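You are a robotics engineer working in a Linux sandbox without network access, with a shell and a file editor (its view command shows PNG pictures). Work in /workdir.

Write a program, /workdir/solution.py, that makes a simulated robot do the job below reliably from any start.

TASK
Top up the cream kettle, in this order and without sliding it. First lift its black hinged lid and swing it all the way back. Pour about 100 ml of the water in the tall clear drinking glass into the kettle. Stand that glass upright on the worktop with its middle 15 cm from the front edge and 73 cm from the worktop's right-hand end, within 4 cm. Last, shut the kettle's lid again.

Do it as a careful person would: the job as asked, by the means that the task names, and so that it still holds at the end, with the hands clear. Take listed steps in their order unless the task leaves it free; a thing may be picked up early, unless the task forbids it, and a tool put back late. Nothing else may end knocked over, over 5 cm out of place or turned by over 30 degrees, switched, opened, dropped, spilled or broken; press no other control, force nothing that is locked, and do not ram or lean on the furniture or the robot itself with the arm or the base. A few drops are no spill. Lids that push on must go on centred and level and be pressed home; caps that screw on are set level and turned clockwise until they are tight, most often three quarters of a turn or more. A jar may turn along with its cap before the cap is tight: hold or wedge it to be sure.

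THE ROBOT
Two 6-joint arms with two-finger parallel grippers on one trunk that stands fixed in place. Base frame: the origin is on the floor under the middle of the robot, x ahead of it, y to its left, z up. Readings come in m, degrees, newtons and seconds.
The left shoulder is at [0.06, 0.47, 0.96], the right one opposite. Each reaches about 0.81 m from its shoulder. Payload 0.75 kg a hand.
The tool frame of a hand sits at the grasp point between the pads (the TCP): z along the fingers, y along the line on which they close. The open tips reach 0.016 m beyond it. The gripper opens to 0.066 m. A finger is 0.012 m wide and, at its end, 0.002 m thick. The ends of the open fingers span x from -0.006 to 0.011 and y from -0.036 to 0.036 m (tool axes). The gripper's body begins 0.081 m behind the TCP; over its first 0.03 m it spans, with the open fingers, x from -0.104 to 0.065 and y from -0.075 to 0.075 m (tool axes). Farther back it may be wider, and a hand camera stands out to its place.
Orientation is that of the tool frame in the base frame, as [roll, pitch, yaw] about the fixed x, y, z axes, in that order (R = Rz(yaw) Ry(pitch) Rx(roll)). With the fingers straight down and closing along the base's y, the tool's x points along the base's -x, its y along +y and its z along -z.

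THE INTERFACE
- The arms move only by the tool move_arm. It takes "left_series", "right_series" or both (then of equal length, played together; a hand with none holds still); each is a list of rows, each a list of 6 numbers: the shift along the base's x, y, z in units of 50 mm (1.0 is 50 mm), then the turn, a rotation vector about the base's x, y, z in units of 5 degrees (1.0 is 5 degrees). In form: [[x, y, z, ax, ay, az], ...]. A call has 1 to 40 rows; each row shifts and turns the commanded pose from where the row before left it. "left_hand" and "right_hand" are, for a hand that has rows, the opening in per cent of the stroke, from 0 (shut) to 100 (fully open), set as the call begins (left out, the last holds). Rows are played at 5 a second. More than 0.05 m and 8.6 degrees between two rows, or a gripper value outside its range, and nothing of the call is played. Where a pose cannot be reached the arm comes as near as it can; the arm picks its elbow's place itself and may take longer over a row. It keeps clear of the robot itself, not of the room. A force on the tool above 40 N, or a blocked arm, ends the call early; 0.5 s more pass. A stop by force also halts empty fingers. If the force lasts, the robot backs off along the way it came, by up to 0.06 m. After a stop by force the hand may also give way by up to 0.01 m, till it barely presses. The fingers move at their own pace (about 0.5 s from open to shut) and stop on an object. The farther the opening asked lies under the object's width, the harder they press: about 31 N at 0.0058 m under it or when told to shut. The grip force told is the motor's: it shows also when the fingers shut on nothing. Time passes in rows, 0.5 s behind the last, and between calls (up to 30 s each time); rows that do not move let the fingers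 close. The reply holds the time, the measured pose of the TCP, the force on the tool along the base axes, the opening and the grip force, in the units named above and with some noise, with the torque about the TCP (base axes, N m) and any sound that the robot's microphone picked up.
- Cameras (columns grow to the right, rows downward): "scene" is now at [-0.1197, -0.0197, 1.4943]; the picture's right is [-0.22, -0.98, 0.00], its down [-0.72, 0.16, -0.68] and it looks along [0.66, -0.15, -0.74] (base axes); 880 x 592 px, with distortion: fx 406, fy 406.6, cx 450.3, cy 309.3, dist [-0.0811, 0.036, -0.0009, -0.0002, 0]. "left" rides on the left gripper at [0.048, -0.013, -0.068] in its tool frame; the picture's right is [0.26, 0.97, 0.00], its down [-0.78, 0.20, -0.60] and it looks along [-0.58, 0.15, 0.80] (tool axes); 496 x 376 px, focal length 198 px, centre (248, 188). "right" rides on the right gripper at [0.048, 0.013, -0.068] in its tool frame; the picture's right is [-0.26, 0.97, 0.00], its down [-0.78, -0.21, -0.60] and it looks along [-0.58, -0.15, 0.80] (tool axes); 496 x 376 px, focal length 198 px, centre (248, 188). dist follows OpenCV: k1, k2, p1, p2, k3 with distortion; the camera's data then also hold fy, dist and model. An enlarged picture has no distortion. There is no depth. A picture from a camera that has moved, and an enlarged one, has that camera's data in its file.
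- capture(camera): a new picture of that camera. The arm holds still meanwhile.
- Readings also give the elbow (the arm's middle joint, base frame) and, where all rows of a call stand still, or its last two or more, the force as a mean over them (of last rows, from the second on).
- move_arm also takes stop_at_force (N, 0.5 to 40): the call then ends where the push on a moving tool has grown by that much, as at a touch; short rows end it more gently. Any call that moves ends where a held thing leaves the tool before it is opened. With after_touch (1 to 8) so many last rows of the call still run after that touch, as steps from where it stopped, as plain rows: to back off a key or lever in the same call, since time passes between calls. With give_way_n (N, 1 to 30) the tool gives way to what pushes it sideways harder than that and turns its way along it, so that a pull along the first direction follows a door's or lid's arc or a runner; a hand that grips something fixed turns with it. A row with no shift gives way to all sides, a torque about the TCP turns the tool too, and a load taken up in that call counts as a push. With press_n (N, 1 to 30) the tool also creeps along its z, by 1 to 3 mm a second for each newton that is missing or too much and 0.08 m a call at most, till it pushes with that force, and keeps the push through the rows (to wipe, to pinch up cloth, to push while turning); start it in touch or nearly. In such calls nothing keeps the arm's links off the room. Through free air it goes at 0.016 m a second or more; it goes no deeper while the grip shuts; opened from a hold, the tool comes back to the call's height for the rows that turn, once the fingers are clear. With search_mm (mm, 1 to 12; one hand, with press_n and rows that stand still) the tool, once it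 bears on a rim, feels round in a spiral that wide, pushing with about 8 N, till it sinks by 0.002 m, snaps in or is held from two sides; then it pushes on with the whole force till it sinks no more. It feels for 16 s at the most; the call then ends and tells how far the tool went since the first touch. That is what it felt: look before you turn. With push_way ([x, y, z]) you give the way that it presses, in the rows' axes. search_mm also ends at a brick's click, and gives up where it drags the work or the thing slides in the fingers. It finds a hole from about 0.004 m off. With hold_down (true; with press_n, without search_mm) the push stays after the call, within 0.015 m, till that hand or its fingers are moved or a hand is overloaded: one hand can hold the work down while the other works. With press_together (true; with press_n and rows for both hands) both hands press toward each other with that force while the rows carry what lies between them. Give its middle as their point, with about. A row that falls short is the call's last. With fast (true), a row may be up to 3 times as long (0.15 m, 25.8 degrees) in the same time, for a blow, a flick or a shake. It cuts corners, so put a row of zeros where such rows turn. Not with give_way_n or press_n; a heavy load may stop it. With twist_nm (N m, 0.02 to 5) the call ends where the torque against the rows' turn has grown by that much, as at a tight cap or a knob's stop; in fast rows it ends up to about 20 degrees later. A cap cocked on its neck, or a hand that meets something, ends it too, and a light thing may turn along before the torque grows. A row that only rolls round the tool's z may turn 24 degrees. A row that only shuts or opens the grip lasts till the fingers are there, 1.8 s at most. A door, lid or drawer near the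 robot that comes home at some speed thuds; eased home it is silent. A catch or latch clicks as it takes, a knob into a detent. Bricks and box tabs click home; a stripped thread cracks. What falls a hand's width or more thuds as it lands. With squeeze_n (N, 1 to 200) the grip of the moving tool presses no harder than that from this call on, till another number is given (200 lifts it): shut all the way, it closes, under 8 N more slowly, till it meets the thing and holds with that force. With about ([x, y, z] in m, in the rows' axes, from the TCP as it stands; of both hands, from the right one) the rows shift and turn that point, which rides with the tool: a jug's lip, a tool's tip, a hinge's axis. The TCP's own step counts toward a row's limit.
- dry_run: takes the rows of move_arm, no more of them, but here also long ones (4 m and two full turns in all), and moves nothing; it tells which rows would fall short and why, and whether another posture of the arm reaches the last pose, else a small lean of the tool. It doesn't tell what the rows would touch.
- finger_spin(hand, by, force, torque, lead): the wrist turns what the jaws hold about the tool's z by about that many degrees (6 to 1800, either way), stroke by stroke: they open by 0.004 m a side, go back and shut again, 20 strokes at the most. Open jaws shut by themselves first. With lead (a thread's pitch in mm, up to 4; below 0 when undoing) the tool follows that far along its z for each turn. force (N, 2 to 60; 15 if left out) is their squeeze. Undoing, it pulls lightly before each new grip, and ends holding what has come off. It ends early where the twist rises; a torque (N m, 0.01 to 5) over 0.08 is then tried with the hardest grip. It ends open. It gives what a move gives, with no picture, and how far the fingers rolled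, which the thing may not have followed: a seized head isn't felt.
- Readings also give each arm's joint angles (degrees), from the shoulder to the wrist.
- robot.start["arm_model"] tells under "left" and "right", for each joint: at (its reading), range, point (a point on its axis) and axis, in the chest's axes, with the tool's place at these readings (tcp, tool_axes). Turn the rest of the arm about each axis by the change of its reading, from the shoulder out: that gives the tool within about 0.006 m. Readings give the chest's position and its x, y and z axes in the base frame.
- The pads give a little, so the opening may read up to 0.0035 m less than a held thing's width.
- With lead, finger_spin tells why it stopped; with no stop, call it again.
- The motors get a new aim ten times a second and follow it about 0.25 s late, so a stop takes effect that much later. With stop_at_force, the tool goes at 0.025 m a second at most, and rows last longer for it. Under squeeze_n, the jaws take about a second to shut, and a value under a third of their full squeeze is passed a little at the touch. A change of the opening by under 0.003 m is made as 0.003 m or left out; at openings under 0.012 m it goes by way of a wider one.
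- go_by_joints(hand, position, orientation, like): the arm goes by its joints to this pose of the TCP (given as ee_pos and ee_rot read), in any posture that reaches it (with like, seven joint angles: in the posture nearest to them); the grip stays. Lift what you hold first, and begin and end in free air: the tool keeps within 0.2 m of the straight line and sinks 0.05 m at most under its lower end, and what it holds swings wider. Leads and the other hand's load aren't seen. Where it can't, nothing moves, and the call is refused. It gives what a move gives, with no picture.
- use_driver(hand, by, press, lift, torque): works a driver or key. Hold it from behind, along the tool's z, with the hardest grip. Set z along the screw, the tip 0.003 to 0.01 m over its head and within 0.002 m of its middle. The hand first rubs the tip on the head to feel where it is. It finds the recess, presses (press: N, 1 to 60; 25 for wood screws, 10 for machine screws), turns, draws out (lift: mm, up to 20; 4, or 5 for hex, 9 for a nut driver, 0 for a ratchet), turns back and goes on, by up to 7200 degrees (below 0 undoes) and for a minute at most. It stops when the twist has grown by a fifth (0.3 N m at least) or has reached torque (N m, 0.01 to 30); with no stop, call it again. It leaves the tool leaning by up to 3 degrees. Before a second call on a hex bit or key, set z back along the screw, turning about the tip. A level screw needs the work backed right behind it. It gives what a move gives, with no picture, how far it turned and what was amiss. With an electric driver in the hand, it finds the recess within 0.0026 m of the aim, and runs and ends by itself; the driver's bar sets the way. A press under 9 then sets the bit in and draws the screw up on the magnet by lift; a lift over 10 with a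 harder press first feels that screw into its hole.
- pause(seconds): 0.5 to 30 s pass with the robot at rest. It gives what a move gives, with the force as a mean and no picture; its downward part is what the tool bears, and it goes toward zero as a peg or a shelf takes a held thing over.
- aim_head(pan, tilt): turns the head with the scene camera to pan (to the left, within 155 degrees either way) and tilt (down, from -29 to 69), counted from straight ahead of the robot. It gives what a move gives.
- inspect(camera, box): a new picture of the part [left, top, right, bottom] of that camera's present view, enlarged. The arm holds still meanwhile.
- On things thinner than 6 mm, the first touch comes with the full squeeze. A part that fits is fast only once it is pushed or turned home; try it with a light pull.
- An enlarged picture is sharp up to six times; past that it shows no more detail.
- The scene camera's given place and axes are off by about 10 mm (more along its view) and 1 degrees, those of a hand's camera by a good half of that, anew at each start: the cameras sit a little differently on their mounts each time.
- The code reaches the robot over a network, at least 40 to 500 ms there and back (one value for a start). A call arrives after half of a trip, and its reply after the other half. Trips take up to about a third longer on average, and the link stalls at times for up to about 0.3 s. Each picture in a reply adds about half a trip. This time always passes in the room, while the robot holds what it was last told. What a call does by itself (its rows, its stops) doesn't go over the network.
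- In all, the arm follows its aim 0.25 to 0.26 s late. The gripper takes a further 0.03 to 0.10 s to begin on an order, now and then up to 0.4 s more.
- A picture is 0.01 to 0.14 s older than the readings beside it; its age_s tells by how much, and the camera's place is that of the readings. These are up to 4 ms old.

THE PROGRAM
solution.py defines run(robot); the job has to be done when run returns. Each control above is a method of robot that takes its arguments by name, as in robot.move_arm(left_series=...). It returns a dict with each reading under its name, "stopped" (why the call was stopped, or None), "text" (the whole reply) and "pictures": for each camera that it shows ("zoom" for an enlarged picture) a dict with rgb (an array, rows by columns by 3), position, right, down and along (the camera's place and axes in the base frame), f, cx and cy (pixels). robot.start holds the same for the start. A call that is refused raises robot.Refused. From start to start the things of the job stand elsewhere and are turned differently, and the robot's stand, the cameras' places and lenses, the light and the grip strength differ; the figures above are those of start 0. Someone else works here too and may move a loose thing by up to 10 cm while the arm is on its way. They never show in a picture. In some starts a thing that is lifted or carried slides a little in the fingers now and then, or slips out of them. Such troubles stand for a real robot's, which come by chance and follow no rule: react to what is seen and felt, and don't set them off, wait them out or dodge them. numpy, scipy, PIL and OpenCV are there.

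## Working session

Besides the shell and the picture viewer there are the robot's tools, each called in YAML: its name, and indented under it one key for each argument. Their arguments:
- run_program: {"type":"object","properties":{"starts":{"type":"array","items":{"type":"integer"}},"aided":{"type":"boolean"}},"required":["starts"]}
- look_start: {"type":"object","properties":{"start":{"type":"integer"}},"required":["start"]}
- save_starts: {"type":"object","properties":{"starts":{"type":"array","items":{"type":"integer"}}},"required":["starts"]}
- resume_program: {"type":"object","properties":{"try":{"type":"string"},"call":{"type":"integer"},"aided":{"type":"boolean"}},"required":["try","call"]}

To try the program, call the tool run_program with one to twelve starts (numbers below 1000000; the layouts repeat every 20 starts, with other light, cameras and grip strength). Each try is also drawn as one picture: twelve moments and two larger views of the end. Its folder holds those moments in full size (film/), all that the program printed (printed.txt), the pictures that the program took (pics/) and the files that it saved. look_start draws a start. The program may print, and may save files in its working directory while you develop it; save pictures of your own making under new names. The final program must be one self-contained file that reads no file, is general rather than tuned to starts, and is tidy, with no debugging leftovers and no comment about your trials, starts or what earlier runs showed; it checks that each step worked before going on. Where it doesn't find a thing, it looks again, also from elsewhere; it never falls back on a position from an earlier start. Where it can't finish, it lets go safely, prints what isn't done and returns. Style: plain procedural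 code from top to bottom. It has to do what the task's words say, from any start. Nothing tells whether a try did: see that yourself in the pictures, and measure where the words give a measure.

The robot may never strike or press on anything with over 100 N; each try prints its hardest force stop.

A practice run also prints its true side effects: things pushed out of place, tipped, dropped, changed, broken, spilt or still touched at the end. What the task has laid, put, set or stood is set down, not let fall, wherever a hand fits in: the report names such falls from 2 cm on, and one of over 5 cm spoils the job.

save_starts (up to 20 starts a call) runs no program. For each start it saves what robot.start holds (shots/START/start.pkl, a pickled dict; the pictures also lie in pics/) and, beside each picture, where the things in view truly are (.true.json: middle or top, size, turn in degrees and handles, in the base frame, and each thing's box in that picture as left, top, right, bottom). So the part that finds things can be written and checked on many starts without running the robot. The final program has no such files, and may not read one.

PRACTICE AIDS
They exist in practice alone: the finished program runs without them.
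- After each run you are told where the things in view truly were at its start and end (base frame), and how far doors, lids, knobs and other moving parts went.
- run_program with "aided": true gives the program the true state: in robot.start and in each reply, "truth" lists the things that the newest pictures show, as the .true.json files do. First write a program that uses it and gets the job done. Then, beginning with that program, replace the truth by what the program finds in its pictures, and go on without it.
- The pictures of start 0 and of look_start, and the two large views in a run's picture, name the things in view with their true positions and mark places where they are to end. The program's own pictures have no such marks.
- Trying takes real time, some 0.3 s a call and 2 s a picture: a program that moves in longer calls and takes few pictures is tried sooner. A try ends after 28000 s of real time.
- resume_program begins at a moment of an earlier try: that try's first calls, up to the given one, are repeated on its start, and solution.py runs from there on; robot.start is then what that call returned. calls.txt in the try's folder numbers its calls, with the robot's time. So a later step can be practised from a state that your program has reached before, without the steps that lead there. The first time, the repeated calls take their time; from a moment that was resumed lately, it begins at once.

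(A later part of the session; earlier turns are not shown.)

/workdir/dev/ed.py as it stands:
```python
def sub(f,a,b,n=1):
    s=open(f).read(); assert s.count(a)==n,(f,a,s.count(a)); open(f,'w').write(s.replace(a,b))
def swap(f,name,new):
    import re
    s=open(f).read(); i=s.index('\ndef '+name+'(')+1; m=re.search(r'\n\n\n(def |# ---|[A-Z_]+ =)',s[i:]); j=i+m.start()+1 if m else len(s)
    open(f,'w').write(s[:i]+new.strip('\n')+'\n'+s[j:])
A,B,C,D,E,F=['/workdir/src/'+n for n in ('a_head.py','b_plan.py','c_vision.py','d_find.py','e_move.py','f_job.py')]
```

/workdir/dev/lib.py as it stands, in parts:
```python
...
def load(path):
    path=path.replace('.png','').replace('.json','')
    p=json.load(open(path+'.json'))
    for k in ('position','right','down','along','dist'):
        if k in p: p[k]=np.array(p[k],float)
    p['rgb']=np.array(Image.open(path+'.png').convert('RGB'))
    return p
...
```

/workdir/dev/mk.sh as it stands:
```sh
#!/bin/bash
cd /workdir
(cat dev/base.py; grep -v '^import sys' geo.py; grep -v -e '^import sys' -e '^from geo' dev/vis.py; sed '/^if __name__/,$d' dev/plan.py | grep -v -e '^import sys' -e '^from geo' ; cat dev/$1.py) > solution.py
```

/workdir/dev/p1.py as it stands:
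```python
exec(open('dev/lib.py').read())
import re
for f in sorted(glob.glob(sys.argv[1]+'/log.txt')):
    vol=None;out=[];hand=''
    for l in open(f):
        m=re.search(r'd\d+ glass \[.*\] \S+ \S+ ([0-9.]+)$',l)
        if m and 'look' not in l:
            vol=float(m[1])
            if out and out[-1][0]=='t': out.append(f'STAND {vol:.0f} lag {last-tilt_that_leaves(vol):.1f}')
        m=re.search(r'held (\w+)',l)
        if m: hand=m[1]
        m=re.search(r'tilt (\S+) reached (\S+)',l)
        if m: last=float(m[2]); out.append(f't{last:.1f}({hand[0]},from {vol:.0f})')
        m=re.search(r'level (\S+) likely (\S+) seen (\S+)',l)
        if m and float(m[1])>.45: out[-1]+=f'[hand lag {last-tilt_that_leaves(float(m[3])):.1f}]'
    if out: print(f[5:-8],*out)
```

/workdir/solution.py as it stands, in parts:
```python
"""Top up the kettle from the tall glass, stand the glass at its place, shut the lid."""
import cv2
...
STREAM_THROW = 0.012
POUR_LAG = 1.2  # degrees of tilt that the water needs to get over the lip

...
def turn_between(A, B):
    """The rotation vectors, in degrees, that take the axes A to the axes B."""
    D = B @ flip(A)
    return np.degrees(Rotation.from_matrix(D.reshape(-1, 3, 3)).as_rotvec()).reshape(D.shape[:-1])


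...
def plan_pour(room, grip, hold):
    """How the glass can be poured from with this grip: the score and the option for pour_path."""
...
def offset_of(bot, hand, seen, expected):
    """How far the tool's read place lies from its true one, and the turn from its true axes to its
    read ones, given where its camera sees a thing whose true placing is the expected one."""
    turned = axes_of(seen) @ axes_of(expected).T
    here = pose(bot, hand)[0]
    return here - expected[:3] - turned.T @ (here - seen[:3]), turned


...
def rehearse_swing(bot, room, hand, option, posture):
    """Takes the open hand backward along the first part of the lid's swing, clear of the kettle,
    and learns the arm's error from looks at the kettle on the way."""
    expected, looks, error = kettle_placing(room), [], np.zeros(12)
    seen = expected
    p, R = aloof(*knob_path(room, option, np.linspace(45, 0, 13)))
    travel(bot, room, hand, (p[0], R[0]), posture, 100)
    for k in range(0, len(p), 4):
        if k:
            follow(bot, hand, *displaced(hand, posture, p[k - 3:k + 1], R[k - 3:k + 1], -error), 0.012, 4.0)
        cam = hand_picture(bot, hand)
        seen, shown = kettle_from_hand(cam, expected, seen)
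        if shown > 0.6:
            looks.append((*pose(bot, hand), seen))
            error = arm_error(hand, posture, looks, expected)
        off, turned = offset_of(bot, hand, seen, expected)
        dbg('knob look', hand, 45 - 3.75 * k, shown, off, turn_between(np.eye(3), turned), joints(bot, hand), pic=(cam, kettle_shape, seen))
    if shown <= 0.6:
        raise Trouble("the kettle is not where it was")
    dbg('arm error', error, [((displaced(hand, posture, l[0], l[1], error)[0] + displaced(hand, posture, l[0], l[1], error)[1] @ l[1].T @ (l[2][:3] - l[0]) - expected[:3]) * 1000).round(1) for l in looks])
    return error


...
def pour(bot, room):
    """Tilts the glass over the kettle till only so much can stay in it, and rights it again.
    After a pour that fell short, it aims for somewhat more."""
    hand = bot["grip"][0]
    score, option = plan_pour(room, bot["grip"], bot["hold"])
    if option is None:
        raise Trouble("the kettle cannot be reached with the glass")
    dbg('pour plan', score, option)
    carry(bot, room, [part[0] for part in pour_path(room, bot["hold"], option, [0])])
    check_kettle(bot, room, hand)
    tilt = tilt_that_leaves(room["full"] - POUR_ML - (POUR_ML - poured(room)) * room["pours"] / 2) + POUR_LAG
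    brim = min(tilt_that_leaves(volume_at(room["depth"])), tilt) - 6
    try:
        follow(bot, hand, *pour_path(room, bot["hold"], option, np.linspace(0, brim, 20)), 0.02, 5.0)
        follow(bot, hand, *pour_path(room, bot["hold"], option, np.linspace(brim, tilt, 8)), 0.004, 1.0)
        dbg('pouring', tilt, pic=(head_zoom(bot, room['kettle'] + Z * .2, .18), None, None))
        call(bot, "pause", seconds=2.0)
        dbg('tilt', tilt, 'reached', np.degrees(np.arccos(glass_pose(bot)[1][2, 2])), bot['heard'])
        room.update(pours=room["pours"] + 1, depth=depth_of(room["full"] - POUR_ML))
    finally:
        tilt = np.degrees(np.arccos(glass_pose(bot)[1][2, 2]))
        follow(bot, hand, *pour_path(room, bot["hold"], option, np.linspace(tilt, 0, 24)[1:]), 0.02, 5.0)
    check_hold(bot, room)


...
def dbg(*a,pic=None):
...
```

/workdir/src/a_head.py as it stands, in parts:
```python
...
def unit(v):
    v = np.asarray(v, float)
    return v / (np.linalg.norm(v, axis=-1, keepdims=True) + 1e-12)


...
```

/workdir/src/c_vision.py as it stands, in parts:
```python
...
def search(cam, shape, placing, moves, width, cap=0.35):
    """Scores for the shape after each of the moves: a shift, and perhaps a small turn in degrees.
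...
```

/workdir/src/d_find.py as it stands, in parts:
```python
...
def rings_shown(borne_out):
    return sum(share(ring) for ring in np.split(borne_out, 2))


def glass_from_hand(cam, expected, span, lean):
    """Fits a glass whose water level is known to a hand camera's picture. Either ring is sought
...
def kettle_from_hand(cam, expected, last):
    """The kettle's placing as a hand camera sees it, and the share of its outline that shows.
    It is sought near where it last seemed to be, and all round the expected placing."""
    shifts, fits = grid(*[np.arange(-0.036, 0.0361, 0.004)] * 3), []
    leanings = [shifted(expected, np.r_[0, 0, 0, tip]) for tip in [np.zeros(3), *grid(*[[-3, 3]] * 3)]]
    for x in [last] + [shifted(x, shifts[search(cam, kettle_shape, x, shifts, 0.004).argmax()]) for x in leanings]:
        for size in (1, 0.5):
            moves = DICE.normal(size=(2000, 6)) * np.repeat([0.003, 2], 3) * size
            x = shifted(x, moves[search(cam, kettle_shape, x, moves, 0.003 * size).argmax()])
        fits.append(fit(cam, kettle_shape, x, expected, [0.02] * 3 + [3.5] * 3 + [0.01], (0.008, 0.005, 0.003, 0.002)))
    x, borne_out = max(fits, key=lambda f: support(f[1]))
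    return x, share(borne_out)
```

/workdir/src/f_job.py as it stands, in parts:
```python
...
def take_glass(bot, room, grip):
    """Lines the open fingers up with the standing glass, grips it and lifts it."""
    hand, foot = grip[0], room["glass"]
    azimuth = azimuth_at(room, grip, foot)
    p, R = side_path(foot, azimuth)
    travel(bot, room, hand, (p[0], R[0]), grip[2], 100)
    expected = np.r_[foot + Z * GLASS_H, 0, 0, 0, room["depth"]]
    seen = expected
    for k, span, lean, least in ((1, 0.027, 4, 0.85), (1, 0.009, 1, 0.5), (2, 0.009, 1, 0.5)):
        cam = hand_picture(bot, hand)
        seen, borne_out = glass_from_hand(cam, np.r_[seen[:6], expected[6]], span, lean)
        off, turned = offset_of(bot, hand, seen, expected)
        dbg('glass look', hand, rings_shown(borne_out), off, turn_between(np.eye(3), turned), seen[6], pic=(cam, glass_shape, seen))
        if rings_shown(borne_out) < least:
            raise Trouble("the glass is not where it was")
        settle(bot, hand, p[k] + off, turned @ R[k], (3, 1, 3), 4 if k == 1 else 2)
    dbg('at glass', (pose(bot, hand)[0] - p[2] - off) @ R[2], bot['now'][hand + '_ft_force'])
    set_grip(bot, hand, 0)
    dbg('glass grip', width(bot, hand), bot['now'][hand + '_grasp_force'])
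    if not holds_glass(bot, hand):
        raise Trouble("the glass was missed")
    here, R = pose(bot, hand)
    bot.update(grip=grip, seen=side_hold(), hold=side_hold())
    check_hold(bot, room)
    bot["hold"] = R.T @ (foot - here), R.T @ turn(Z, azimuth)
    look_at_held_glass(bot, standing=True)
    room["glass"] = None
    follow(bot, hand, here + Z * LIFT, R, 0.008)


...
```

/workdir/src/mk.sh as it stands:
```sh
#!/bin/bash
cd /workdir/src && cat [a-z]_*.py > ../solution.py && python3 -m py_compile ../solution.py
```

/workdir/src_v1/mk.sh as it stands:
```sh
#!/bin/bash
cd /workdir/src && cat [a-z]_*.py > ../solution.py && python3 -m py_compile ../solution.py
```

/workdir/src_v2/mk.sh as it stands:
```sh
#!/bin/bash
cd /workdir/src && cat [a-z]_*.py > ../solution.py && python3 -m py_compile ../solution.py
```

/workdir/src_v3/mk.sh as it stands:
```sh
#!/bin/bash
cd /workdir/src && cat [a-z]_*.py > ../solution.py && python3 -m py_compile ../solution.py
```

```bash
cd /workdir; cat dev/lib.py; cat dev/lg.sh; cat dev/h7.py; ls runs | tail -20; grep -h "glass look" runs/02[2-4]*/log.txt | head -12
```

```text
import sys,json,time,glob,os,pickle
from PIL import Image
for _f in sorted(glob.glob('/workdir/src/[a-e]_*.py')): exec(compile(open(_f).read(),_f,'exec'))
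np.set_printoptions(suppress=True,precision=4,linewidth=200)
def load(path):
    path=path.replace('.png','').replace('.json','')
    p=json.load(open(path+'.json'))
    for k in ('position','right','down','along','dist'):
        if k in p: p[k]=np.array(p[k],float)
    p['rgb']=np.array(Image.open(path+'.png').convert('RGB'))
    return p
def show(cam,shape,x,ok=None,im=None,crop=None,size=1.3):
    if im is None: im=np.clip(255*(cam['rgb']/255)**0.7,0,255).astype(np.uint8)
    P,uv,n,shows,line=outline(cam,shape,x)
    for k,a in enumerate(uv):
        if not shows[k] or not np.all(np.abs(a)<5000): continue
        c=(255,255,0) if ok is None else (0,0,255) if np.isnan(ok[k]) else (0,255,0) if ok[k] else (255,0,0)
        cv2.circle(im,tuple(np.round(a*16).astype(int)),int(size*16),c,-1,cv2.LINE_AA,4)
    if crop:
        c=(uv.min(0)+uv.max(0))/2; h=(uv.max(0)-uv.min(0)).max()*crop/2
        im=cv2.warpAffine(im,np.array([[200/h,0,200-c[0]*200/h],[0,200/h,200-c[1]*200/h]]),(400,400))
    return im
def tile(ims,cols,w,labels=None):
    ims=[cv2.resize(i,(w,int(i.shape[0]*w/i.shape[1])),interpolation=cv2.INTER_AREA) for i in ims]; h=max(i.shape[0] for i in ims)
    W=np.zeros((h*((len(ims)+cols-1)//cols),w*cols,3),np.uint8)
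    for k,i in enumerate(ims):
        if labels: cv2.putText(i,str(labels[k]),(3,14),0,.45,(255,255,0),1,cv2.LINE_AA)
        W[(k//cols)*h:(k//cols)*h+i.shape[0],(k%cols)*w:(k%cols+1)*w]=i
    Image.fromarray(W).save('/workdir/pics/z.png')
def room_of(T):
    g=lambda n:[t for t in T if t['name']==n][0]
    top=g('deep worktop')['top']
    return dict(kettle=np.r_[g('kettle lid')['centre'][:2],.91]-.004*turn(Z,g('kettle')['yaw'])[:,0],yaw=g('kettle')['yaw'],glass=np.r_[g('tall glass')['centre'][:2],.91],edge=top[0]-.38,end=top[1]-.7,lid=0,troubles=0)
def true_room(s): return room_of(json.load(open(f'/workdir/shots/{s%20}/pics/000_scene.true.json'))['things'])
def dbg(*a,pic=None): print('   ',*[round(float(v),2) if isinstance(v,(float,np.floating)) else v for v in a])
#!/bin/bash
# compact log
grep -v -e mount -e corner -e 'arm error' runs/$1/log.txt | sed -E -e 's/ +/ /g' -e 's/\[ /[/g' -e 's/([0-9]\.[0-9]{3})[0-9]+/\1/g' | cut -c1-${2:-170}
import sys; sys.argv=sys.argv[:1]+['x']+sys.argv[1:]
exec(open('dev/h5.py').read())
from multiprocessing import Pool
# for every picture: tight support and all plausible alternatives, relative to a hold tracked by small updates only
def job(ep):
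    rows=[]
    for k,(f,d) in enumerate(ep):
        cam,x,n=pickle.load(open(f,'rb')); last=x-d
        if not k: h=h0=to_cam(cam,last)
        last=from_cam(cam,h,last[6]); nom=from_cam(cam,h0,last[6])
        pad=nom[:3]-axes_of(nom)[:,2]*(GLASS_H-GRIP_HEIGHT)
        fits=[]
        for slide,span,lean in ((0,.003,.5),(.004,.006,1.5),(.016,.009,2),(.032,.012,3),(.056,.015,4)):
            x,b=glass_from_hand(cam,shifted(last,-axes_of(last)[:,2]*slide),span,lean); a=axes_of(x)[:,2]
            fits.append((support(b),x,-(x-last)[:3]@a*1000,np.linalg.norm(np.cross(pad-x[:3],a))*1000,np.linalg.norm(swing_between(a,axes_of(last)[:,2]))))
        near=max([f for f in fits if abs(f[2])<10 and f[3]<8]+fits[:1],key=lambda f:f[0]-4*(f is not fits[0]))
        far=max([f for f in fits if abs(f[2])>=10 and f[3]<8]+[(-99,0,0,0,0)],key=lambda f:f[0])
        if far[0]>10 and far[0]>near[0]+12: h=to_cam(cam,far[1]); tag='!!'
        else:
            tag=''
            if near[0]>5: h=to_cam(cam,near[1])
        rows.append(f'{tag}{near[0]:.0f}'+(f'[{far[0]:.0f}:{far[2]:.0f}/{far[3]:.0f}/{far[4]:.0f}]' if far[0]>min(near[0]-3,10) else ''))
    s=-(h[0]-h0[0])@h0[1]*1000
    return ep[0][0][5:-4]+' '+' '.join(rows)+f'  end {s:.0f}mm {np.linalg.norm(swing_between(h0[1],h[1])):.0f}°'
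with Pool(2) as p:
    for r in p.imap(job,episodes('runs/02[23]*')): print(r,flush=True)
022_start92
022_start93
022_start94
022_start95
023_start100
023_start101
023_start102
023_start103
023_start96
023_start97
023_start98
023_start99
024_start102
024_start104
024_start105
024_start106
024_start107
024_start108
024_start109
024_start99
[47] d09 glass look right 0.646 0.688 [ 0.0034 -0.0097  0.014 ] [4.8418 2.6815 0.    ] 0.06
[49] d10 glass look right 0.524 0.771 [ 0.0054 -0.0107  0.0122] [ 4.6669  2.6128 -0.0001] 0.06
[51] d11 glass look right 0.469 0.854 [ 0.0057 -0.0111  0.0119] [ 4.7857  2.5813 -0.0001] 0.06
[96] d30 glass look right 0.854 0.729 [-0.0062 -0.0091 -0.0086] [5.9563 0.5757 0.0001] 0.098
[98] d31 glass look right 0.417 0.729 [-0.0056 -0.0104 -0.0063] [5.3431 0.6317 0.    ] 0.098
[100] d32 glass look right 0.469 0.729 [-0.0057 -0.0109 -0.0061] [5.3874 0.8508 0.0003] 0.098
[131] d46 glass look right 0.771 0.771 [-0.0022 -0.0071 -0.0058] [5.8907 3.7083 0.0001] 0.097
[134] d47 glass look right 0.469 0.917 [-0.0018 -0.0121 -0.0045] [6.013  3.5897 0.0001] 0.097
[136] d48 glass look right 0.417 0.896 [-0.0013 -0.0117 -0.004 ] [6.0958 3.5939 0.0002] 0.097
[161] d58 glass look right 0.938 0.771 [-0.0036 -0.0088 -0.0084] [5.3705 2.5287 0.    ] 0.097
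[164] d59 glass look right 0.312 0.938 [-0.004  -0.0119 -0.0065] [5.2804 2.5173 0.    ] 0.097
[169] d60 glass look right 0.26 0.917 [-0.0039 -0.0115 -0.0064] [5.1047 2.5531 0.0001] 0.097
```

```bash
cd /workdir; cat > dev/g9.py <<'EOF'
exec(open('/workdir/dev/lib.py').read())
import re
from multiprocessing import Pool
# first glass looks: refit from a displaced expectation, with either span
items=[]
for lg in sorted(glob.glob('runs/02[34]*/log.txt')):
    L=[l for l in open(lg) if ' glass look ' in l]
    prev=-9
    for l in L:
        n=int(re.search(r' d(\d+) ',l).group(1))
        if n!=prev+1: items.append((os.path.dirname(lg)+f'/d{n:02d}.pkl',l.strip()))
        prev=n
def job(it):
    f,l=it
    cam,x,_=pickle.load(open(f,'rb'))
    nums=[float(v) for v in re.findall(r'-?\d+\.\d*',l.split('look')[1])]
    off=np.array(nums[1:4]); 
    rng=np.random.default_rng(hash(f)%1000)
    out=[]
    for mag in (0.012,0.038):
        d=unit(rng.normal(size=3))*mag
        e=np.r_[x[:3]+d,0,0,0,x[6]]
        for span in (0.027,0.036):
            cam['shades']={}
            t=time.time(); y,b=glass_from_hand(cam,e,span,4); t=time.time()-t
            out.append((np.linalg.norm((y-x)[:3])*1000,rings_shown(b),t))
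    return f,nums[0],off,np.array(out)
with Pool(2) as p: R=p.map(job,items)
A=np.array([r[3] for r in R])
print(len(R)); print('bad(>4mm)',(A[:,:,0]>4).sum(0),'bad accepted',((A[:,:,0]>4)&(A[:,:,1]>=.85)).sum(0),'time',A[:,:,2].mean(0))
for r in R:
    if (r[3][:,0]>4).any(): print(r[0][5:],r[1],r[3][:,:2].round(2).tolist())
print(np.sort([np.abs(r[2]).max() for r in R])[-8:])
EOF
time python3 dev/g9.py
```

```text
39
bad(>4mm) [0 1 1 1] bad accepted [0 1 0 0] time [1.0954 1.8456 1.1002 1.8323]
024_start104/d09.pkl 1.208 [[0.28, 1.21], [0.33, 1.23], [0.23, 1.19], [20.71, 0.65]]
024_start107/d52.pkl 1.0 [[0.3, 1.0], [4.46, 1.0], [0.03, 1.0], [2.21, 0.98]]
024_start109/d09.pkl 1.333 [[0.48, 1.38], [0.25, 1.31], [30.29, 0.47], [0.36, 1.35]]
[0.014  0.0144 0.0152 0.0155 0.0163 0.0174 0.0268 0.0275]
real	1m57.537s
user	3m6.312s
sys	0m42.236s
```

```bash
cd /workdir; python3 - <<'EOF'
exec(open('dev/ed.py').read())
sub(D,"np.arange(-0.036, 0.0361, 0.004)] * 3), []","np.arange(-0.044, 0.0441, 0.004)] * 3), []")
sub(F,"((1, 0.027, 4, 0.85)","((1, 0.033, 4, 0.85)")
EOF
bash src/mk.sh
```

```text
(no output)
```

run_program:
  starts: [110,111,112,113,114,115,116,117]

```text
start 110: the program ran to its end; ended at 239 s after 138 calls; force stops 0; side effects: none; picture: runs/025_start110/film.png
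truly, at the start (base frame, m): kettle lid middle [0.39, -0.022, 1.109], turned to -0.0 degrees (shut 0.0, open 82.0); tall glass middle [0.356, -0.307, 0.985], turned -4.0 degrees; kettle middle [0.372, -0.001, 1.008], turned 133.0 degrees; deep worktop top [0.62, 0.17, 0.91], turned -90.0 degrees; dirty teaspoon middle [0.55, 0.39, 0.917], turned -78.0 degrees; dirty cereal bowl middle [0.652, 0.532, 0.95], turned -90.0 degrees; dirty side plate middle [0.655, 0.535, 0.92], turned -50.0 degrees; dirty mug middle [0.665, 0.375, 0.957], turned -140.0 degrees; dish towel middle [0.645, -0.322, 0.914], its own corners [[0.511, -0.16, 0.913], [0.521, -0.494, 0.913], [0.779, -0.483, 0.913], [0.767, -0.149, 0.914]], 99% lying open; cutlery drawer middle [0.443, 0.584, 0.748], slid to 0.0 (shut 0.0, open 0.4)
truly, at the end (base frame, m): kettle lid middle [0.393, -0.023, 1.109], turned to -0.0 degrees (shut 0.0, open 82.0); tall glass middle [0.389, 0.2, 0.985], turned 59.0 degrees; kettle middle [0.375, -0.002, 1.008], turned 131.0 degrees; deep worktop top [0.62, 0.17, 0.91], turned -90.0 degrees; kettle switch middle [0.432, 0.08, 0.932], turned to 0.0 degrees (shut 0.0, open 14.0); dirty teaspoon middle [0.55, 0.39, 0.917], turned -78.0 degrees
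truly, parts that move: kettle lid turns from 0 (shut) to 82 (open) degrees: -0 at the start, -0 to 81.9 on the way, -0 at the end; cutlery drawer slides from 0 (shut) to 400 (open) mm: 0 at the start, 0 to 0 on the way, 0 at the end; kettle switch turns from 0 (shut) to 14 (open) degrees: -0 at the start, -0 to -0 on the way, 0 at the end; tea drawer slides from 0 (shut) to 400 (open) mm: 0 at the start, 0 to 0 on the way, 0 at the end
Done: 104 ml poured.

start 111: the program ran to its end; ended at 254 s after 133 calls; force stops 0; side effects: none; picture: runs/025_start111/film.png
truly, at the start (base frame, m): kettle lid middle [0.429, 0.046, 1.109], turned to -0.0 degrees (shut 0.0, open 82.0); tall glass middle [0.396, -0.256, 0.985], turned 114.0 degrees; kettle middle [0.421, 0.019, 1.008], turned -104.0 degrees; deep worktop top [0.62, 0.17, 0.91], turned -90.0 degrees; dirty teaspoon middle [0.55, 0.39, 0.917], turned -78.0 degrees; dirty cereal bowl middle [0.652, 0.532, 0.95], turned -90.0 degrees; dirty side plate middle [0.655, 0.535, 0.92], turned -50.0 degrees; dirty mug middle [0.665, 0.375, 0.957], turned -140.0 degrees; dish towel middle [0.645, -0.322, 0.914], its own corners [[0.511, -0.16, 0.913], [0.521, -0.494, 0.913], [0.779, -0.483, 0.913], [0.767, -0.149, 0.914]], 99% lying open; cutlery drawer middle [0.443, 0.584, 0.748], slid to 0.0 (shut 0.0, open 0.4)
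truly, at the end (base frame, m): kettle lid middle [0.43, 0.047, 1.109], turned to -0.0 degrees (shut 0.0, open 82.0); tall glass middle [0.392, 0.201, 0.985], turned 173.0 degrees; kettle middle [0.422, 0.02, 1.008], turned -106.0 degrees; deep worktop top [0.62, 0.17, 0.91], turned -90.0 degrees
truly, parts that move: kettle lid turns from 0 (shut) to 82 (open) degrees: -0 at the start, -0 to 82 on the way, -0 at the end; cutlery drawer slides from 0 (shut) to 400 (open) mm: 0 at the start, 0 to 0 on the way, 0 at the end; kettle switch turns from 0 (shut) to 14 (open) degrees: -0 at the start, -0 to -0 on the way, 0 at the end; tea drawer slides from 0 (shut) to 400 (open) mm: 0 at the start, 0 to 0 on the way, 0 at the end
Done: 99 ml poured.

start 112: the program ran to its end; ended at 280 s after 163 calls; force stops 0; side effects: none; picture: runs/025_start112/film.png
truly, at the start (base frame, m): kettle lid middle [0.486, -0.086, 1.109], turned to -0.0 degrees (shut 0.0, open 82.0); tall glass middle [0.527, -0.349, 0.985], turned 56.0 degrees; kettle middle [0.492, -0.058, 1.008], turned 79.0 degrees; deep worktop top [0.72, 0.12, 0.91], turned -90.0 degrees
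truly, at the end (base frame, m): kettle lid middle [0.488, -0.085, 1.109], turned to -0.0 degrees (shut 0.0, open 82.0); tall glass middle [0.493, 0.149, 0.985], turned 108.0 degrees; kettle middle [0.493, -0.057, 1.008], turned 81.0 degrees; deep worktop top [0.72, 0.12, 0.91], turned -90.0 degrees
truly, parts that move: kettle lid turns from 0 (shut) to 82 (open) degrees: -0 at the start, -0 to 82 on the way, -0 at the end; tea drawer slides from 0 (shut) to 400 (open) mm: 0 at the start, 0 to 0 on the way, 0 at the end; kettle switch turns from 0 (shut) to 14 (open) degrees: 0 at the start, 0 to 0 on the way, 0 at the end; kitchen scale tare button slides from 0 (shut) to 2 (open) mm: -0 at the start, -0 to -0 on the way, -0 at the end; cutlery drawer slides from 0 (shut) to 400 (open) mm: 0 at the start, 0 to 0 on the way, 0 at the end
Done: 110 ml poured.

start 113: the program ran to its end; ended at 315 s after 161 calls; force stops 0; side effects: none; picture: runs/025_start113/film.png
truly, at the start (base frame, m): kettle lid middle [0.451, 0.044, 1.109], turned to -0.0 degrees (shut 0.0, open 82.0); tall glass middle [0.413, -0.167, 0.985], turned 175.0 degrees; kettle middle [0.425, 0.033, 1.008], turned -156.0 degrees; deep worktop top [0.62, 0.17, 0.91], turned -90.0 degrees; dirty teaspoon middle [0.55, 0.39, 0.917], turned -78.0 degrees; dirty cereal bowl middle [0.652, 0.532, 0.95], turned -90.0 degrees; kettle switch middle [0.364, 0.112, 0.932], turned to -0.0 degrees (shut 0.0, open 14.0); dirty side plate middle [0.655, 0.535, 0.92], turned -50.0 degrees; dirty mug middle [0.665, 0.375, 0.957], turned -140.0 degrees; cutlery drawer middle [0.443, 0.584, 0.748], slid to 0.0 (shut 0.0, open 0.4); dish towel middle [0.645, -0.322, 0.914],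 its own corners [[0.511, -0.16, 0.913], [0.521, -0.494, 0.913], [0.779, -0.483, 0.913], [0.767, -0.149, 0.914]], 99% lying open
truly, at the end (base frame, m): kettle lid middle [0.449, 0.043, 1.109], turned to -0.0 degrees (shut 0.0, open 82.0); tall glass middle [0.391, 0.192, 0.985], turned -152.0 degrees; kettle middle [0.423, 0.033, 1.008], turned -158.0 degrees; deep worktop top [0.62, 0.17, 0.91], turned -90.0 degrees; dirty cereal bowl middle [0.652, 0.532, 0.95], turned -90.0 degrees
truly, parts that move: kettle lid turns from 0 (shut) to 82 (open) degrees: -0 at the start, -0 to 82 on the way, -0 at the end; kettle switch turns from 0 (shut) to 14 (open) degrees: -0 at the start, -0 to -0 on the way, 0 at the end; cutlery drawer slides from 0 (shut) to 400 (open) mm: 0 at the start, 0 to 0 on the way, 0 at the end; tea drawer slides from 0 (shut) to 400 (open) mm: 0 at the start, 0 to 0 on the way, 0 at the end
Trying again: the glass has slid in the fingers.
Done: 113 ml poured.

start 114: the program ran to its end; ended at 271 s after 154 calls; force stops 0; side effects: none; picture: runs/025_start114/film.png
truly, at the start (base frame, m): kettle lid middle [0.47, -0.05, 1.109], turned to -0.0 degrees (shut 0.0, open 82.0); tall glass middle [0.437, -0.324, 0.985], turned 154.0 degrees; kettle middle [0.468, -0.022, 1.008], turned 96.0 degrees; deep worktop top [0.67, 0.17, 0.91], turned -90.0 degrees; dirty teaspoon middle [0.6, 0.39, 0.917], turned -78.0 degrees
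truly, at the end (base frame, m): kettle lid middle [0.471, -0.047, 1.109], turned to -0.0 degrees (shut 0.0, open 82.0); tall glass middle [0.443, 0.201, 0.985], turned -124.0 degrees; kettle middle [0.467, -0.019, 1.008], turned 99.0 degrees; deep worktop top [0.67, 0.17, 0.91], turned -90.0 degrees
truly, parts that move: kettle lid turns from 0 (shut) to 82 (open) degrees: -0 at the start, -0 to 81.9 on the way, -0 at the end; tea drawer slides from 0 (shut) to 400 (open) mm: 0 at the start, 0 to 0 on the way, 0 at the end; kettle switch turns from 0 (shut) to 14 (open) degrees: 0 at the start, 0 to 0 on the way, 0 at the end; kitchen scale tare button slides from 0 (shut) to 2 (open) mm: -0 at the start, -0 to -0 on the way, -0 at the end; cutlery drawer slides from 0 (shut) to 400 (open) mm: 0 at the start, 0 to 0 on the way, 0 at the end
Done: 106 ml poured.

start 115: the program ran to its end; ended at 220 s after 132 calls; force stops 0; side effects: none; picture: runs/025_start115/film.png
truly, at the start (base frame, m): kettle lid middle [0.529, -0.014, 1.109], turned to -0.0 degrees (shut 0.0, open 82.0); tall glass middle [0.431, -0.24, 0.985], turned -126.0 degrees; kettle middle [0.522, 0.013, 1.008], turned 104.0 degrees; deep worktop top [0.72, 0.17, 0.91], turned -90.0 degrees; dirty teaspoon middle [0.65, 0.39, 0.917], turned -78.0 degrees
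truly, at the end (base frame, m): kettle lid middle [0.53, -0.014, 1.109], turned to -0.0 degrees (shut 0.0, open 82.0); tall glass middle [0.494, 0.198, 0.985], turned -74.0 degrees; kettle middle [0.523, 0.013, 1.008], turned 105.0 degrees; deep worktop top [0.72, 0.17, 0.91], turned -90.0 degrees
truly, parts that move: kettle lid turns from 0 (shut) to 82 (open) degrees: -0 at the start, -0 to 82 on the way, -0 at the end; kettle switch turns from 0 (shut) to 14 (open) degrees: -0 at the start, -0 to -0 on the way, 0 at the end; tea drawer slides from 0 (shut) to 400 (open) mm: 0 at the start, 0 to 0 on the way, 0 at the end
Done: 102 ml poured.

start 116: the program ran to its end; ended at 249 s after 129 calls; force stops 0; side effects: none; picture: runs/025_start116/film.png
truly, at the start (base frame, m): kettle lid middle [0.538, -0.007, 1.109], turned to -0.0 degrees (shut 0.0, open 82.0); tall glass middle [0.507, -0.236, 0.985], turned -1.0 degrees; kettle middle [0.515, -0.023, 1.008], turned -142.0 degrees; deep worktop top [0.72, 0.12, 0.91], turned -90.0 degrees
truly, at the end (base frame, m): kettle lid middle [0.539, -0.008, 1.109], turned to -0.0 degrees (shut 0.0, open 82.0); tall glass middle [0.499, 0.14, 0.985], turned 50.0 degrees; kettle middle [0.516, -0.024, 1.008], turned -143.0 degrees; deep worktop top [0.72, 0.12, 0.91], turned -90.0 degrees
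truly, parts that move: kettle lid turns from 0 (shut) to 82 (open) degrees: -0 at the start, -0 to 82 on the way, -0 at the end; kettle switch turns from 0 (shut) to 14 (open) degrees: -0 at the start, -0 to -0 on the way, 0 at the end; tea drawer slides from 0 (shut) to 400 (open) mm: 0 at the start, 0 to 0 on the way, 0 at the end; cutlery drawer slides from 0 (shut) to 400 (open) mm: 0 at the start, 0 to 0 on the way, 0 at the end
Done: 92 ml poured.

start 117: the program ran to its end; ended at 359 s after 188 calls; force stops 0; side effects: none; picture: runs/025_start117/film.png
truly, at the start (base frame, m): kettle lid middle [0.551, -0.072, 1.109], turned to -0.0 degrees (shut 0.0, open 82.0); tall glass middle [0.479, -0.24, 0.985], turned -89.0 degrees; kettle middle [0.532, -0.052, 1.008], turned 135.0 degrees; deep worktop top [0.72, 0.12, 0.91], turned -90.0 degrees
truly, at the end (base frame, m): kettle lid middle [0.552, -0.071, 1.109], turned to -0.0 degrees (shut 0.0, open 82.0); tall glass middle [0.49, 0.149, 0.985], turned -105.0 degrees; kettle middle [0.533, -0.051, 1.008], turned 134.0 degrees; deep worktop top [0.72, 0.12, 0.91], turned -90.0 degrees
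truly, parts that move: kettle lid turns from 0 (shut) to 82 (open) degrees: -0 at the start, -0 to 82 on the way, -0 at the end; kettle switch turns from 0 (shut) to 14 (open) degrees: -0 at the start, -0 to -0 on the way, 0 at the end; tea drawer slides from 0 (shut) to 400 (open) mm: 0 at the start, 0 to 0 on the way, 0 at the end; kitchen scale tare button slides from 0 (shut) to 2 (open) mm: -0 at the start, -0 to -0 on the way, -0 at the end
Trying again: the right arm was stopped: stopped in row 9 (right hand): the held thing left the tool; the commanded pose is now the measured one.
Trying again: the glass has slid in the fingers.
Done: 104 ml poured.
```

```bash
cd /workdir; python3 dev/p1.py 'runs/025*'; bash dev/lg.sh 025_start117 150 | grep -v supports | sed -n 8,120p
```

```text
025_start110 t81.7(r,from 155) STAND 49 lag 0.5
025_start111 t80.4(l,from 166) STAND 69 lag 1.5
025_start112 t80.9(r,from 164) STAND 55 lag 0.4
025_start113 t82.8(l,from 146) STAND 33 lag -0.6
025_start114 t79.4(r,from 177) STAND 70 lag 0.6
025_start115 t79.5(r,from 174) STAND 72 lag 1.0
025_start116 t78.4(l,from 182) STAND 91 lag 1.9
025_start117 t78.5(r,from 181) STAND 78 lag 0.7
[23] knob grip 0.022 [-1.192 1.760 1.074] [12.636 20. 0.002 ]
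[41] d07 kettle [0.555 -0.073 1.105 135.010 0.053 0.012 81.413] 0.825
[43] d08 glass [0.475 -0.239 1.06 0.000 -0.112 -0.089 0.067 ] 0.875 0.917 181.206
[43] STEP poured 0.035 lid 81 to goal [-0.013 -0.389 0. ]
[43] carry plan ('right', 1, 0) 15.056 pour 15.056 [0.474 -0.23 0.91 ] 18.831 18.831
[43] carry plan ('right', 1, 0) 10.299 pour -inf [0.394 -0.15 0.91 ] 18.831 16.883
[47] d09 glass look right 1.438 [0.006 -0.008 0.006 ] [0.829 0.210 -0.000] 0.067
[51] d10 glass look right 1.221 [0.006 -0.008 0.004] [1.210 0.351 0.000] 0.067
[52] d11 glass look right 1.229 [0.006 -0.008 0.004] [1.276 0.252 0. ] 0.067
[53] at glass [0.000 0.000 -0.000] [-11.2, -3.0, 2.5]
[54] glass grip 0.061 32.6
[55] d12 in fingers right 0 0 [0.050 3.474 -1.610 -0.000 0.002 0.239 0.805] 0.061
[56] d13 held right 0.025 [1.984 0.073 0. ] [-0.000 -0.001] 0.962
[57] pour plan 15.512 [42.99 -0.780 -15.572 0.016 0.005 0.055 0.136 0.033 0.045]
[57] carry [[0.14, -0.24, 0.02], [0.18, -0.24, 0.03], [0.21, -0.25, 0.04], [0.22, -0.25, 0.05], [0.23, -0.26, 0.06], [0.24, -0.26, 0.09], [0.26, -0.26
[58] STOPPED move_arm stopped in row 9 (right hand): the held thing left the tool; the commanded pose is now the measured one
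[59] d14 TROUBLE the right arm was stopped: stopped in row 9 (right hand): the held thing left the tool; the commanded pose is now the measured one
[62] d15 recover
[66] d16 kettle [0.555 -0.073 1.105 135.020 0.050 0.011 81.407] 0.819
[68] d17 glass [0.542 -0.249 1.059 0.000 -0.019 -0.120 0.067] 0.958 0.917 180.9
[68] STEP poured 0.341 lid 81 to goal [0.053 -0.399 0. ]
[68] carry plan ('right', 1, 0) 14.972 pour 14.972 [0.534 -0.25 0.91 ] 18.891 18.891
[68] carry plan ('right', 1, 0) 9.946 pour -inf [0.414 -0.13 0.91 ] 18.891 17.111
[71] d18 glass look right 1.312 [0.006 -0.006 0.007] [0.677 -0.092 -0. ] 0.067
[74] d19 glass look right 1.61 [0.007 -0.006 0.005] [0.576 0.163 -0.000] 0.066
[75] d20 glass look right 1.564 [0.007 -0.006 0.005] [0.574 0.197 -0.000] 0.066
[77] at glass [-0.001 -0.000 0.000] [16.0, -0.5, -1.0]
[78] glass grip 0.06 33.3
[79] d21 in fingers right 0 0 [-0.981 1.371 1.260 -0.000 0.047 0.013 0.044] 0.06
[80] d22 held right 0.025 [-0.287 0.156 -0. ] [-0.005 -0.004] 0.923
[81] pour plan 15.316 [43.700 -0.502 -11.390 0.012 0.002 0.057 0.062 0.039 0.122]
[81] carry [[0.2, -0.25, 0.01], [0.22, -0.24, 0.04], [0.22, -0.23, 0.06], [0.23, -0.22, 0.09], [0.23, -0.22, 0.12], [0.23, -0.21, 0.15], [0.24, -0.21,
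[83] d23 in fingers right 0 0 [-3.795 -6.938 -36.514 0.000 1.834 2.091 -1.055] 0.06
[84] d24 TROUBLE the glass has slid in the fingers
[85] d25 in fingers right 0 0 [-0.023 0.166 0.294 0.000 0.053 0.139 -1.101] 0.06
[85] carry [[0.22, -0.23, 0.03], [0.22, -0.23, 0.03], [0.22, -0.23, 0.03], [0.22, -0.23, 0.03], [0.22, -0.23, 0.03], [0.22, -0.23, 0.03], [0.22, -0.23
[87] d26 in fingers right 0 0 [-1.047 -0.538 -0.060 0.000 -0.106 -0.032 -1.100] 0.06
[88] d27 held right 0.025 [-1.674 -3.042 -1.116] [-0.804 -0.796] 0.909
[91] d28 held right 0.025 [0.284 0.370 0.203] [-0.286 0.008 ] 0.955
[92] near [-0.000 -0.000 0.005] [1.2, 1.9, 2.0]
[93] down 0.007 -0.001 [0.8, 2.2, 8.4]
[98] d29 kettle [0.555 -0.073 1.105 135.006 0.049 0.004 81.395 ] 0.819
[100] d30 glass [0.552 -0.227 1.06 -0.000 -0.132 -0.099 0.066] 0.958 0.917 181.29
[100] STEP poured -0.048 lid 81 to goal [0.063 -0.377 0. ]
[100] carry plan ('right', 1, 0) 14.771 pour 14.771 [0.554 -0.23 0.91 ] 18.861 18.861
[100] carry plan ('right', 1, 0) 10.235 pour -inf [0.414 -0.15 0.91 ] 18.861 18.861
[103] d31 glass look right 1.354 [0.004 -0.009 0.003] [0.950 0.595 -0.000] 0.067
[105] d32 glass look right 1.572 [0.003 -0.009 0.002 ] [0.469 0.81 -0. ] 0.067
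[109] d33 glass look right 1.385 [0.003 -0.01 0.002] [0.257 0.786 0.000] 0.067
[110] at glass [0.000 0.000 -0.001] [-13.9, -5.0, 0.3]
[111] glass grip 0.061 33.1
[112] d34 in fingers right 0 0 [1.141 1.848 -1.784 -0. 0.277 0.097 0.221] 0.061
[113] d35 held right 0.025 [0.849 1.115 0. ] [-0.002 -0.004] 0.951
[114] pour plan 14.621 [43.792 -0.712 -20.417 0.016 0.007 0.061 0.089 0.025 0.012]
[114] carry [[0.21, -0.23, 0.01], [0.22, -0.23, 0.03], [0.23, -0.23, 0.04], [0.23, -0.23, 0.05], [0.23, -0.23, 0.06], [0.24, -0.23, 0.07], [0.24, -0.2
[116] d36 in fingers right 0 0 [-0.287 0.898 -2.330 0. 0.374 0.284 -0.443] 0.061
[118] d37 in fingers right 0 0 [-1.688 0.565 -1.749 0.000 0.689 -0.631 0.026] 0.061
[119] d38 held right 0.025 [-1.009 -0.449 -1.773] [-0.288 -0.629] 0.484
[119] d39 held right 0.06 [11.303 52.430 -15.059] [-0.121 -0.013] 0.375
[120] d40 kettle check [-0. -0.000 -0.000 -0.116 0.071 0.009 0.523] 0.807 0.667
[123] d41 pouring 78.689
[124] tilt 78.689 reached 78.544 
[126] d42 in fingers right 0 0 [0. 0. 0. 0. 0. 0. 0.] 0.061
[126] carry [[0.24, -0.23, 0.11], [0.23, -0.23, 0.08], [0.22, -0.23, 0.06], [0.21, -0.23, 0.05], [0.19, -0.22, 0.04], [0.16, -0.21, 0.03], [0.12, -0.2
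[128] d43 in fingers right 0 0 [-0.539 0.423 -2.984 -0.000 1.165 -0.015 -0.705] 0.061
[130] d44 in fingers right 0 0 [-0.354 0.885 -1.849 -0.000 0.233 0.141 -0.067] 0.061
[132] d45 in fingers right 0 0 [-0.460 0.694 -1.233 0. 0.153 0.016 0.019] 0.061
[133] d46 held right 0.025 [-0.406 -1.970 -0.005] [0.294 -0.030] 0.875
[135] d47 held right 0.025 [0.119 0.090 0.005] [0.603 0.232] 0.742
[136] near [0. -0.000 0.005] [-1.3, 2.5, 3.0]
[137] STOPPED move_arm stopped in row 10 (right hand): the force on the tool changed by as much as was asked; the commanded pose now lies on the row's
[137] down 0.006 -0.0 [2.2, 0.8, -1.1]
[142] d48 kettle [0.555 -0.073 1.105 134.968 0.032 0.002 81.282] 0.771
[144] d49 glass [0.419 -0.150 1.059 0.000 0.081 0.016 0.106] 0.917 0.854 78.122
[144] STEP poured 103.119 lid 81 to goal [-0.069 -0.300 0. ]
[144] carry plan ('left', -1, 0) 16.936 pour -inf [0.489 0.15 0.91 ] 17.052 17.861
[148] d50 glass look left 1.479 [0.001 0.003 -0.002] [0.634 -0.218 0.000] 0.107
[151] d51 glass look left 1.25 [0.003 0.004 -0.002] [0.905 0.206 0.000] 0.107
[153] d52 glass look left 1.188 [0.003 0.004 -0.002] [1.078 0.186 0.000] 0.107
[154] at glass [0.000 -0.000 -0.000] [-9.0, 19.7, 2.2]
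[155] glass grip 0.061 32.8
[156] d53 in fingers left 0 0 [1.394 0.351 -0.424 0.000 0.112 -0.054 0.464] 0.061
[157] d54 held left 0.025 [2.074 1.315 0. ] [0.001 0.003] 0.917
[158] carry [[0.08, -0.15, 0.01], [0.08, -0.13, 0.02], [0.07, -0.09, 0.03], [0.05, -0.04, 0.03], [0.04, 0.01, 0.03], [0.05, 0.06, 0.03], [0.08, 0.11, 
[160] d55 in fingers left 0 0 [1.063 1.162 -0.310 0.000 -0.122 -0.108 -0.351] 0.061
[162] d56 in fingers left 0 0 [1.702 1.035 -0.086 0.000 -0.160 -0.134 -0.345] 0.061
[164] d57 in fingers left 0 0 [1.862 1.225 -0.254 0.000 -0.047 -0.067 -0.240] 0.061
[166] d58 in fingers left 0 0 [2.114 1.183 -0.091 0.000 -0.106 -0.086 -0.280] 0.061
[167] d59 held left 0.025 [1.407 -0.665 1.650] [-0.524 -0.596] 0.917
[169] d60 held left 0.025 [-0.340 -0.146 -0.584] [-0.130 -0.292] 0.875
[170] near [-0.001 0.000 0.004] [-1.5, -1.0, 2.3]
[171] STOPPED move_arm stopped in row 8 (left hand): the force on the tool changed by as much as was asked; the commanded pose now lies on the row's l
[171] down 0.005 -0.001 [0.0, -0.6, -3.2]
[176] d61 kettle [0.555 -0.073 1.105 135.050 0.061 0.010 81.291] 0.813
[178] d62 glass [0.487 0.148 1.059 0.000 0.001 -0.067 0.107] 0.979 0.854 77.351
[178] STEP poured 103.891 lid 81 to goal [-0.001 -0.001 0. ]
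[182] d63 kettle check [0.000 -0.000 -0.001 -0.170 -0.016 0.003 -0.379] 0.559 0.353
[183] shut right [23.677 21. 0. ] heard: click
[186] d64 kettle [0.556 -0.073 1.104 135.014 0.024 0.271 0. ] 0.775
[188] d65 glass [0.487 0.148 1.059 0.000 -0.030 -0.084 0.107] 0.938 0.896 77.43
[188] STEP poured 103.811 lid 0 to goal [-0.001 -0.001 0. ]
```

View /workdir/runs/025_start117/film.png

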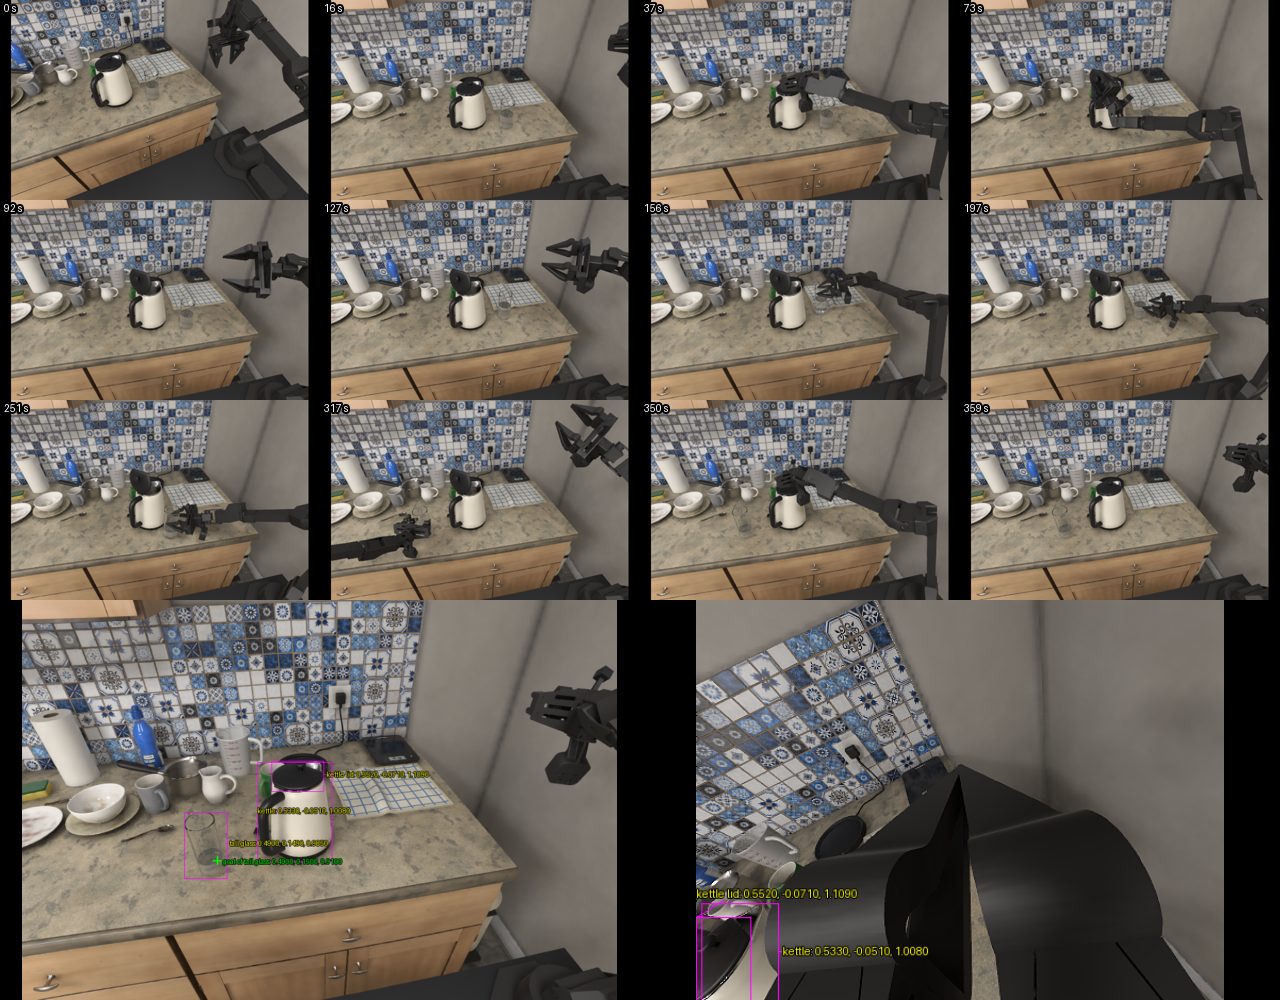

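```bash
cd /workdir; cp -r src src_v4; python3 - <<'EOF'
exec(open('dev/ed.py').read())
sub(A,"POUR_LAG = 1.2 ","POUR_LAG = 1.0 ")
sub(A,'"""Top up the kettle from the tall glass, stand the glass at its place, shut the lid."""',
'''"""Tops up the kettle from the tall glass, stands the glass at its place and shuts the lid.

The program looks round, does the one step that is due, and looks round again, so each step is
checked before the next begins and is done anew if it did not work. Things are found by fitting
their outlines to the head camera's pictures; the hand cameras then make good the arms' errors.
The amount of water is set by the glass's tilt and measured by its level once it stands again.
Where one grip cannot bring the glass all the way, it is stood down and taken with another.

Lengths are in metres and angles in degrees. A pose is a place p and a matrix of axes R.
"room" holds what is known about the things, "bot" the robot and what is known about it.
"""''')
sub(F,"""        off, turned = offset_of(bot, hand, seen, expected)
        dbg('knob look', hand, 45 - 3.75 * k, shown, off, turn_between(np.eye(3), turned), joints""","""        dbg('knob look', hand, 45 - 3.75 * k, shown, offset_of(bot, hand, seen, expected)[0], turn_between(np.eye(3), offset_of(bot, hand, seen, expected)[1]), joints""")
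sub(F,"    score, option = plan_pour(room, bot[\"grip\"], bot[\"hold\"])\n","    option = plan_pour(room, bot[\"grip\"], bot[\"hold\"])[1]\n")
sub(F,"dbg('pour plan', score, option)","dbg('pour plan', 0, option)")
EOF
cat > src/final.sh <<'EOF'
#!/bin/bash
cd /workdir/src && cat [a-f]_*.py | grep -v -E '^\s*dbg(_move)?\(' > ../solution.py && python3 -m py_compile ../solution.py && python3 ../dev/lint.py
EOF
cat > dev/lint.py <<'EOF'
import ast,builtins,symtable
s=open('/workdir/solution.py').read(); t=ast.parse(s)
loads={n.id for n in ast.walk(t) if isinstance(n,ast.Name) and isinstance(n.ctx,ast.Load)}
top=set()
for n in t.body:
    if isinstance(n,(ast.FunctionDef,ast.ClassDef)): top.add(n.name)
    elif isinstance(n,ast.Assign): top|={m.id for g in n.targets for m in ast.walk(g) if isinstance(m,ast.Name)}
    elif isinstance(n,(ast.Import,ast.ImportFrom)): top|={a.asname or a.name for a in n.names}
print('unused top-level:',top-loads-{'run'})
def walk(tab):
    for sy in tab.get_symbols():
        if tab.get_type()=='function' and sy.is_global() and sy.get_name() not in top and not hasattr(builtins,sy.get_name()): print('undefined',tab.get_name(),sy.get_name())
        if tab.get_type()=='function' and sy.is_local() and sy.get_name() in top: print('shadows',tab.get_name(),sy.get_name())
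    for c in tab.get_children(): walk(c)
walk(symtable.symtable(s,'s','exec'))
for f in t.body:
    if isinstance(f,ast.FunctionDef):
        st={n.id for n in ast.walk(f) if isinstance(n,ast.Name) and isinstance(n.ctx,ast.Store)}|{a.arg for a in f.args.args}
        ld={n.id for n in ast.walk(f) if isinstance(n,ast.Name) and isinstance(n.ctx,ast.Load)}
        if st-ld-{'_'}: print('unused in',f.name,st-ld-{'_'})
L=s.split('\n'); print(len(L),'lines; long:',[(i+1,len(l)) for i,l in enumerate(L) if len(l)>120]); print('dbg' in s, 'open(' in s)
EOF
bash src/final.sh
```

```text
unused top-level: set()
shadows arm_joints fold
shadows plan_route pose
shadows contrast width
shadows search width
shadows glass_shape around
shadows dome_strokes around
shadows head_mount_error views
unused in glass_shape {'eye'}
unused in finger_shape {'eye'}
1556 lines; long: [(327, 124), (371, 121), (443, 123), (731, 123), (735, 121), (936, 124), (939, 132), (940, 134), (941, 122), (949, 125), (1245, 124)]
False False
```

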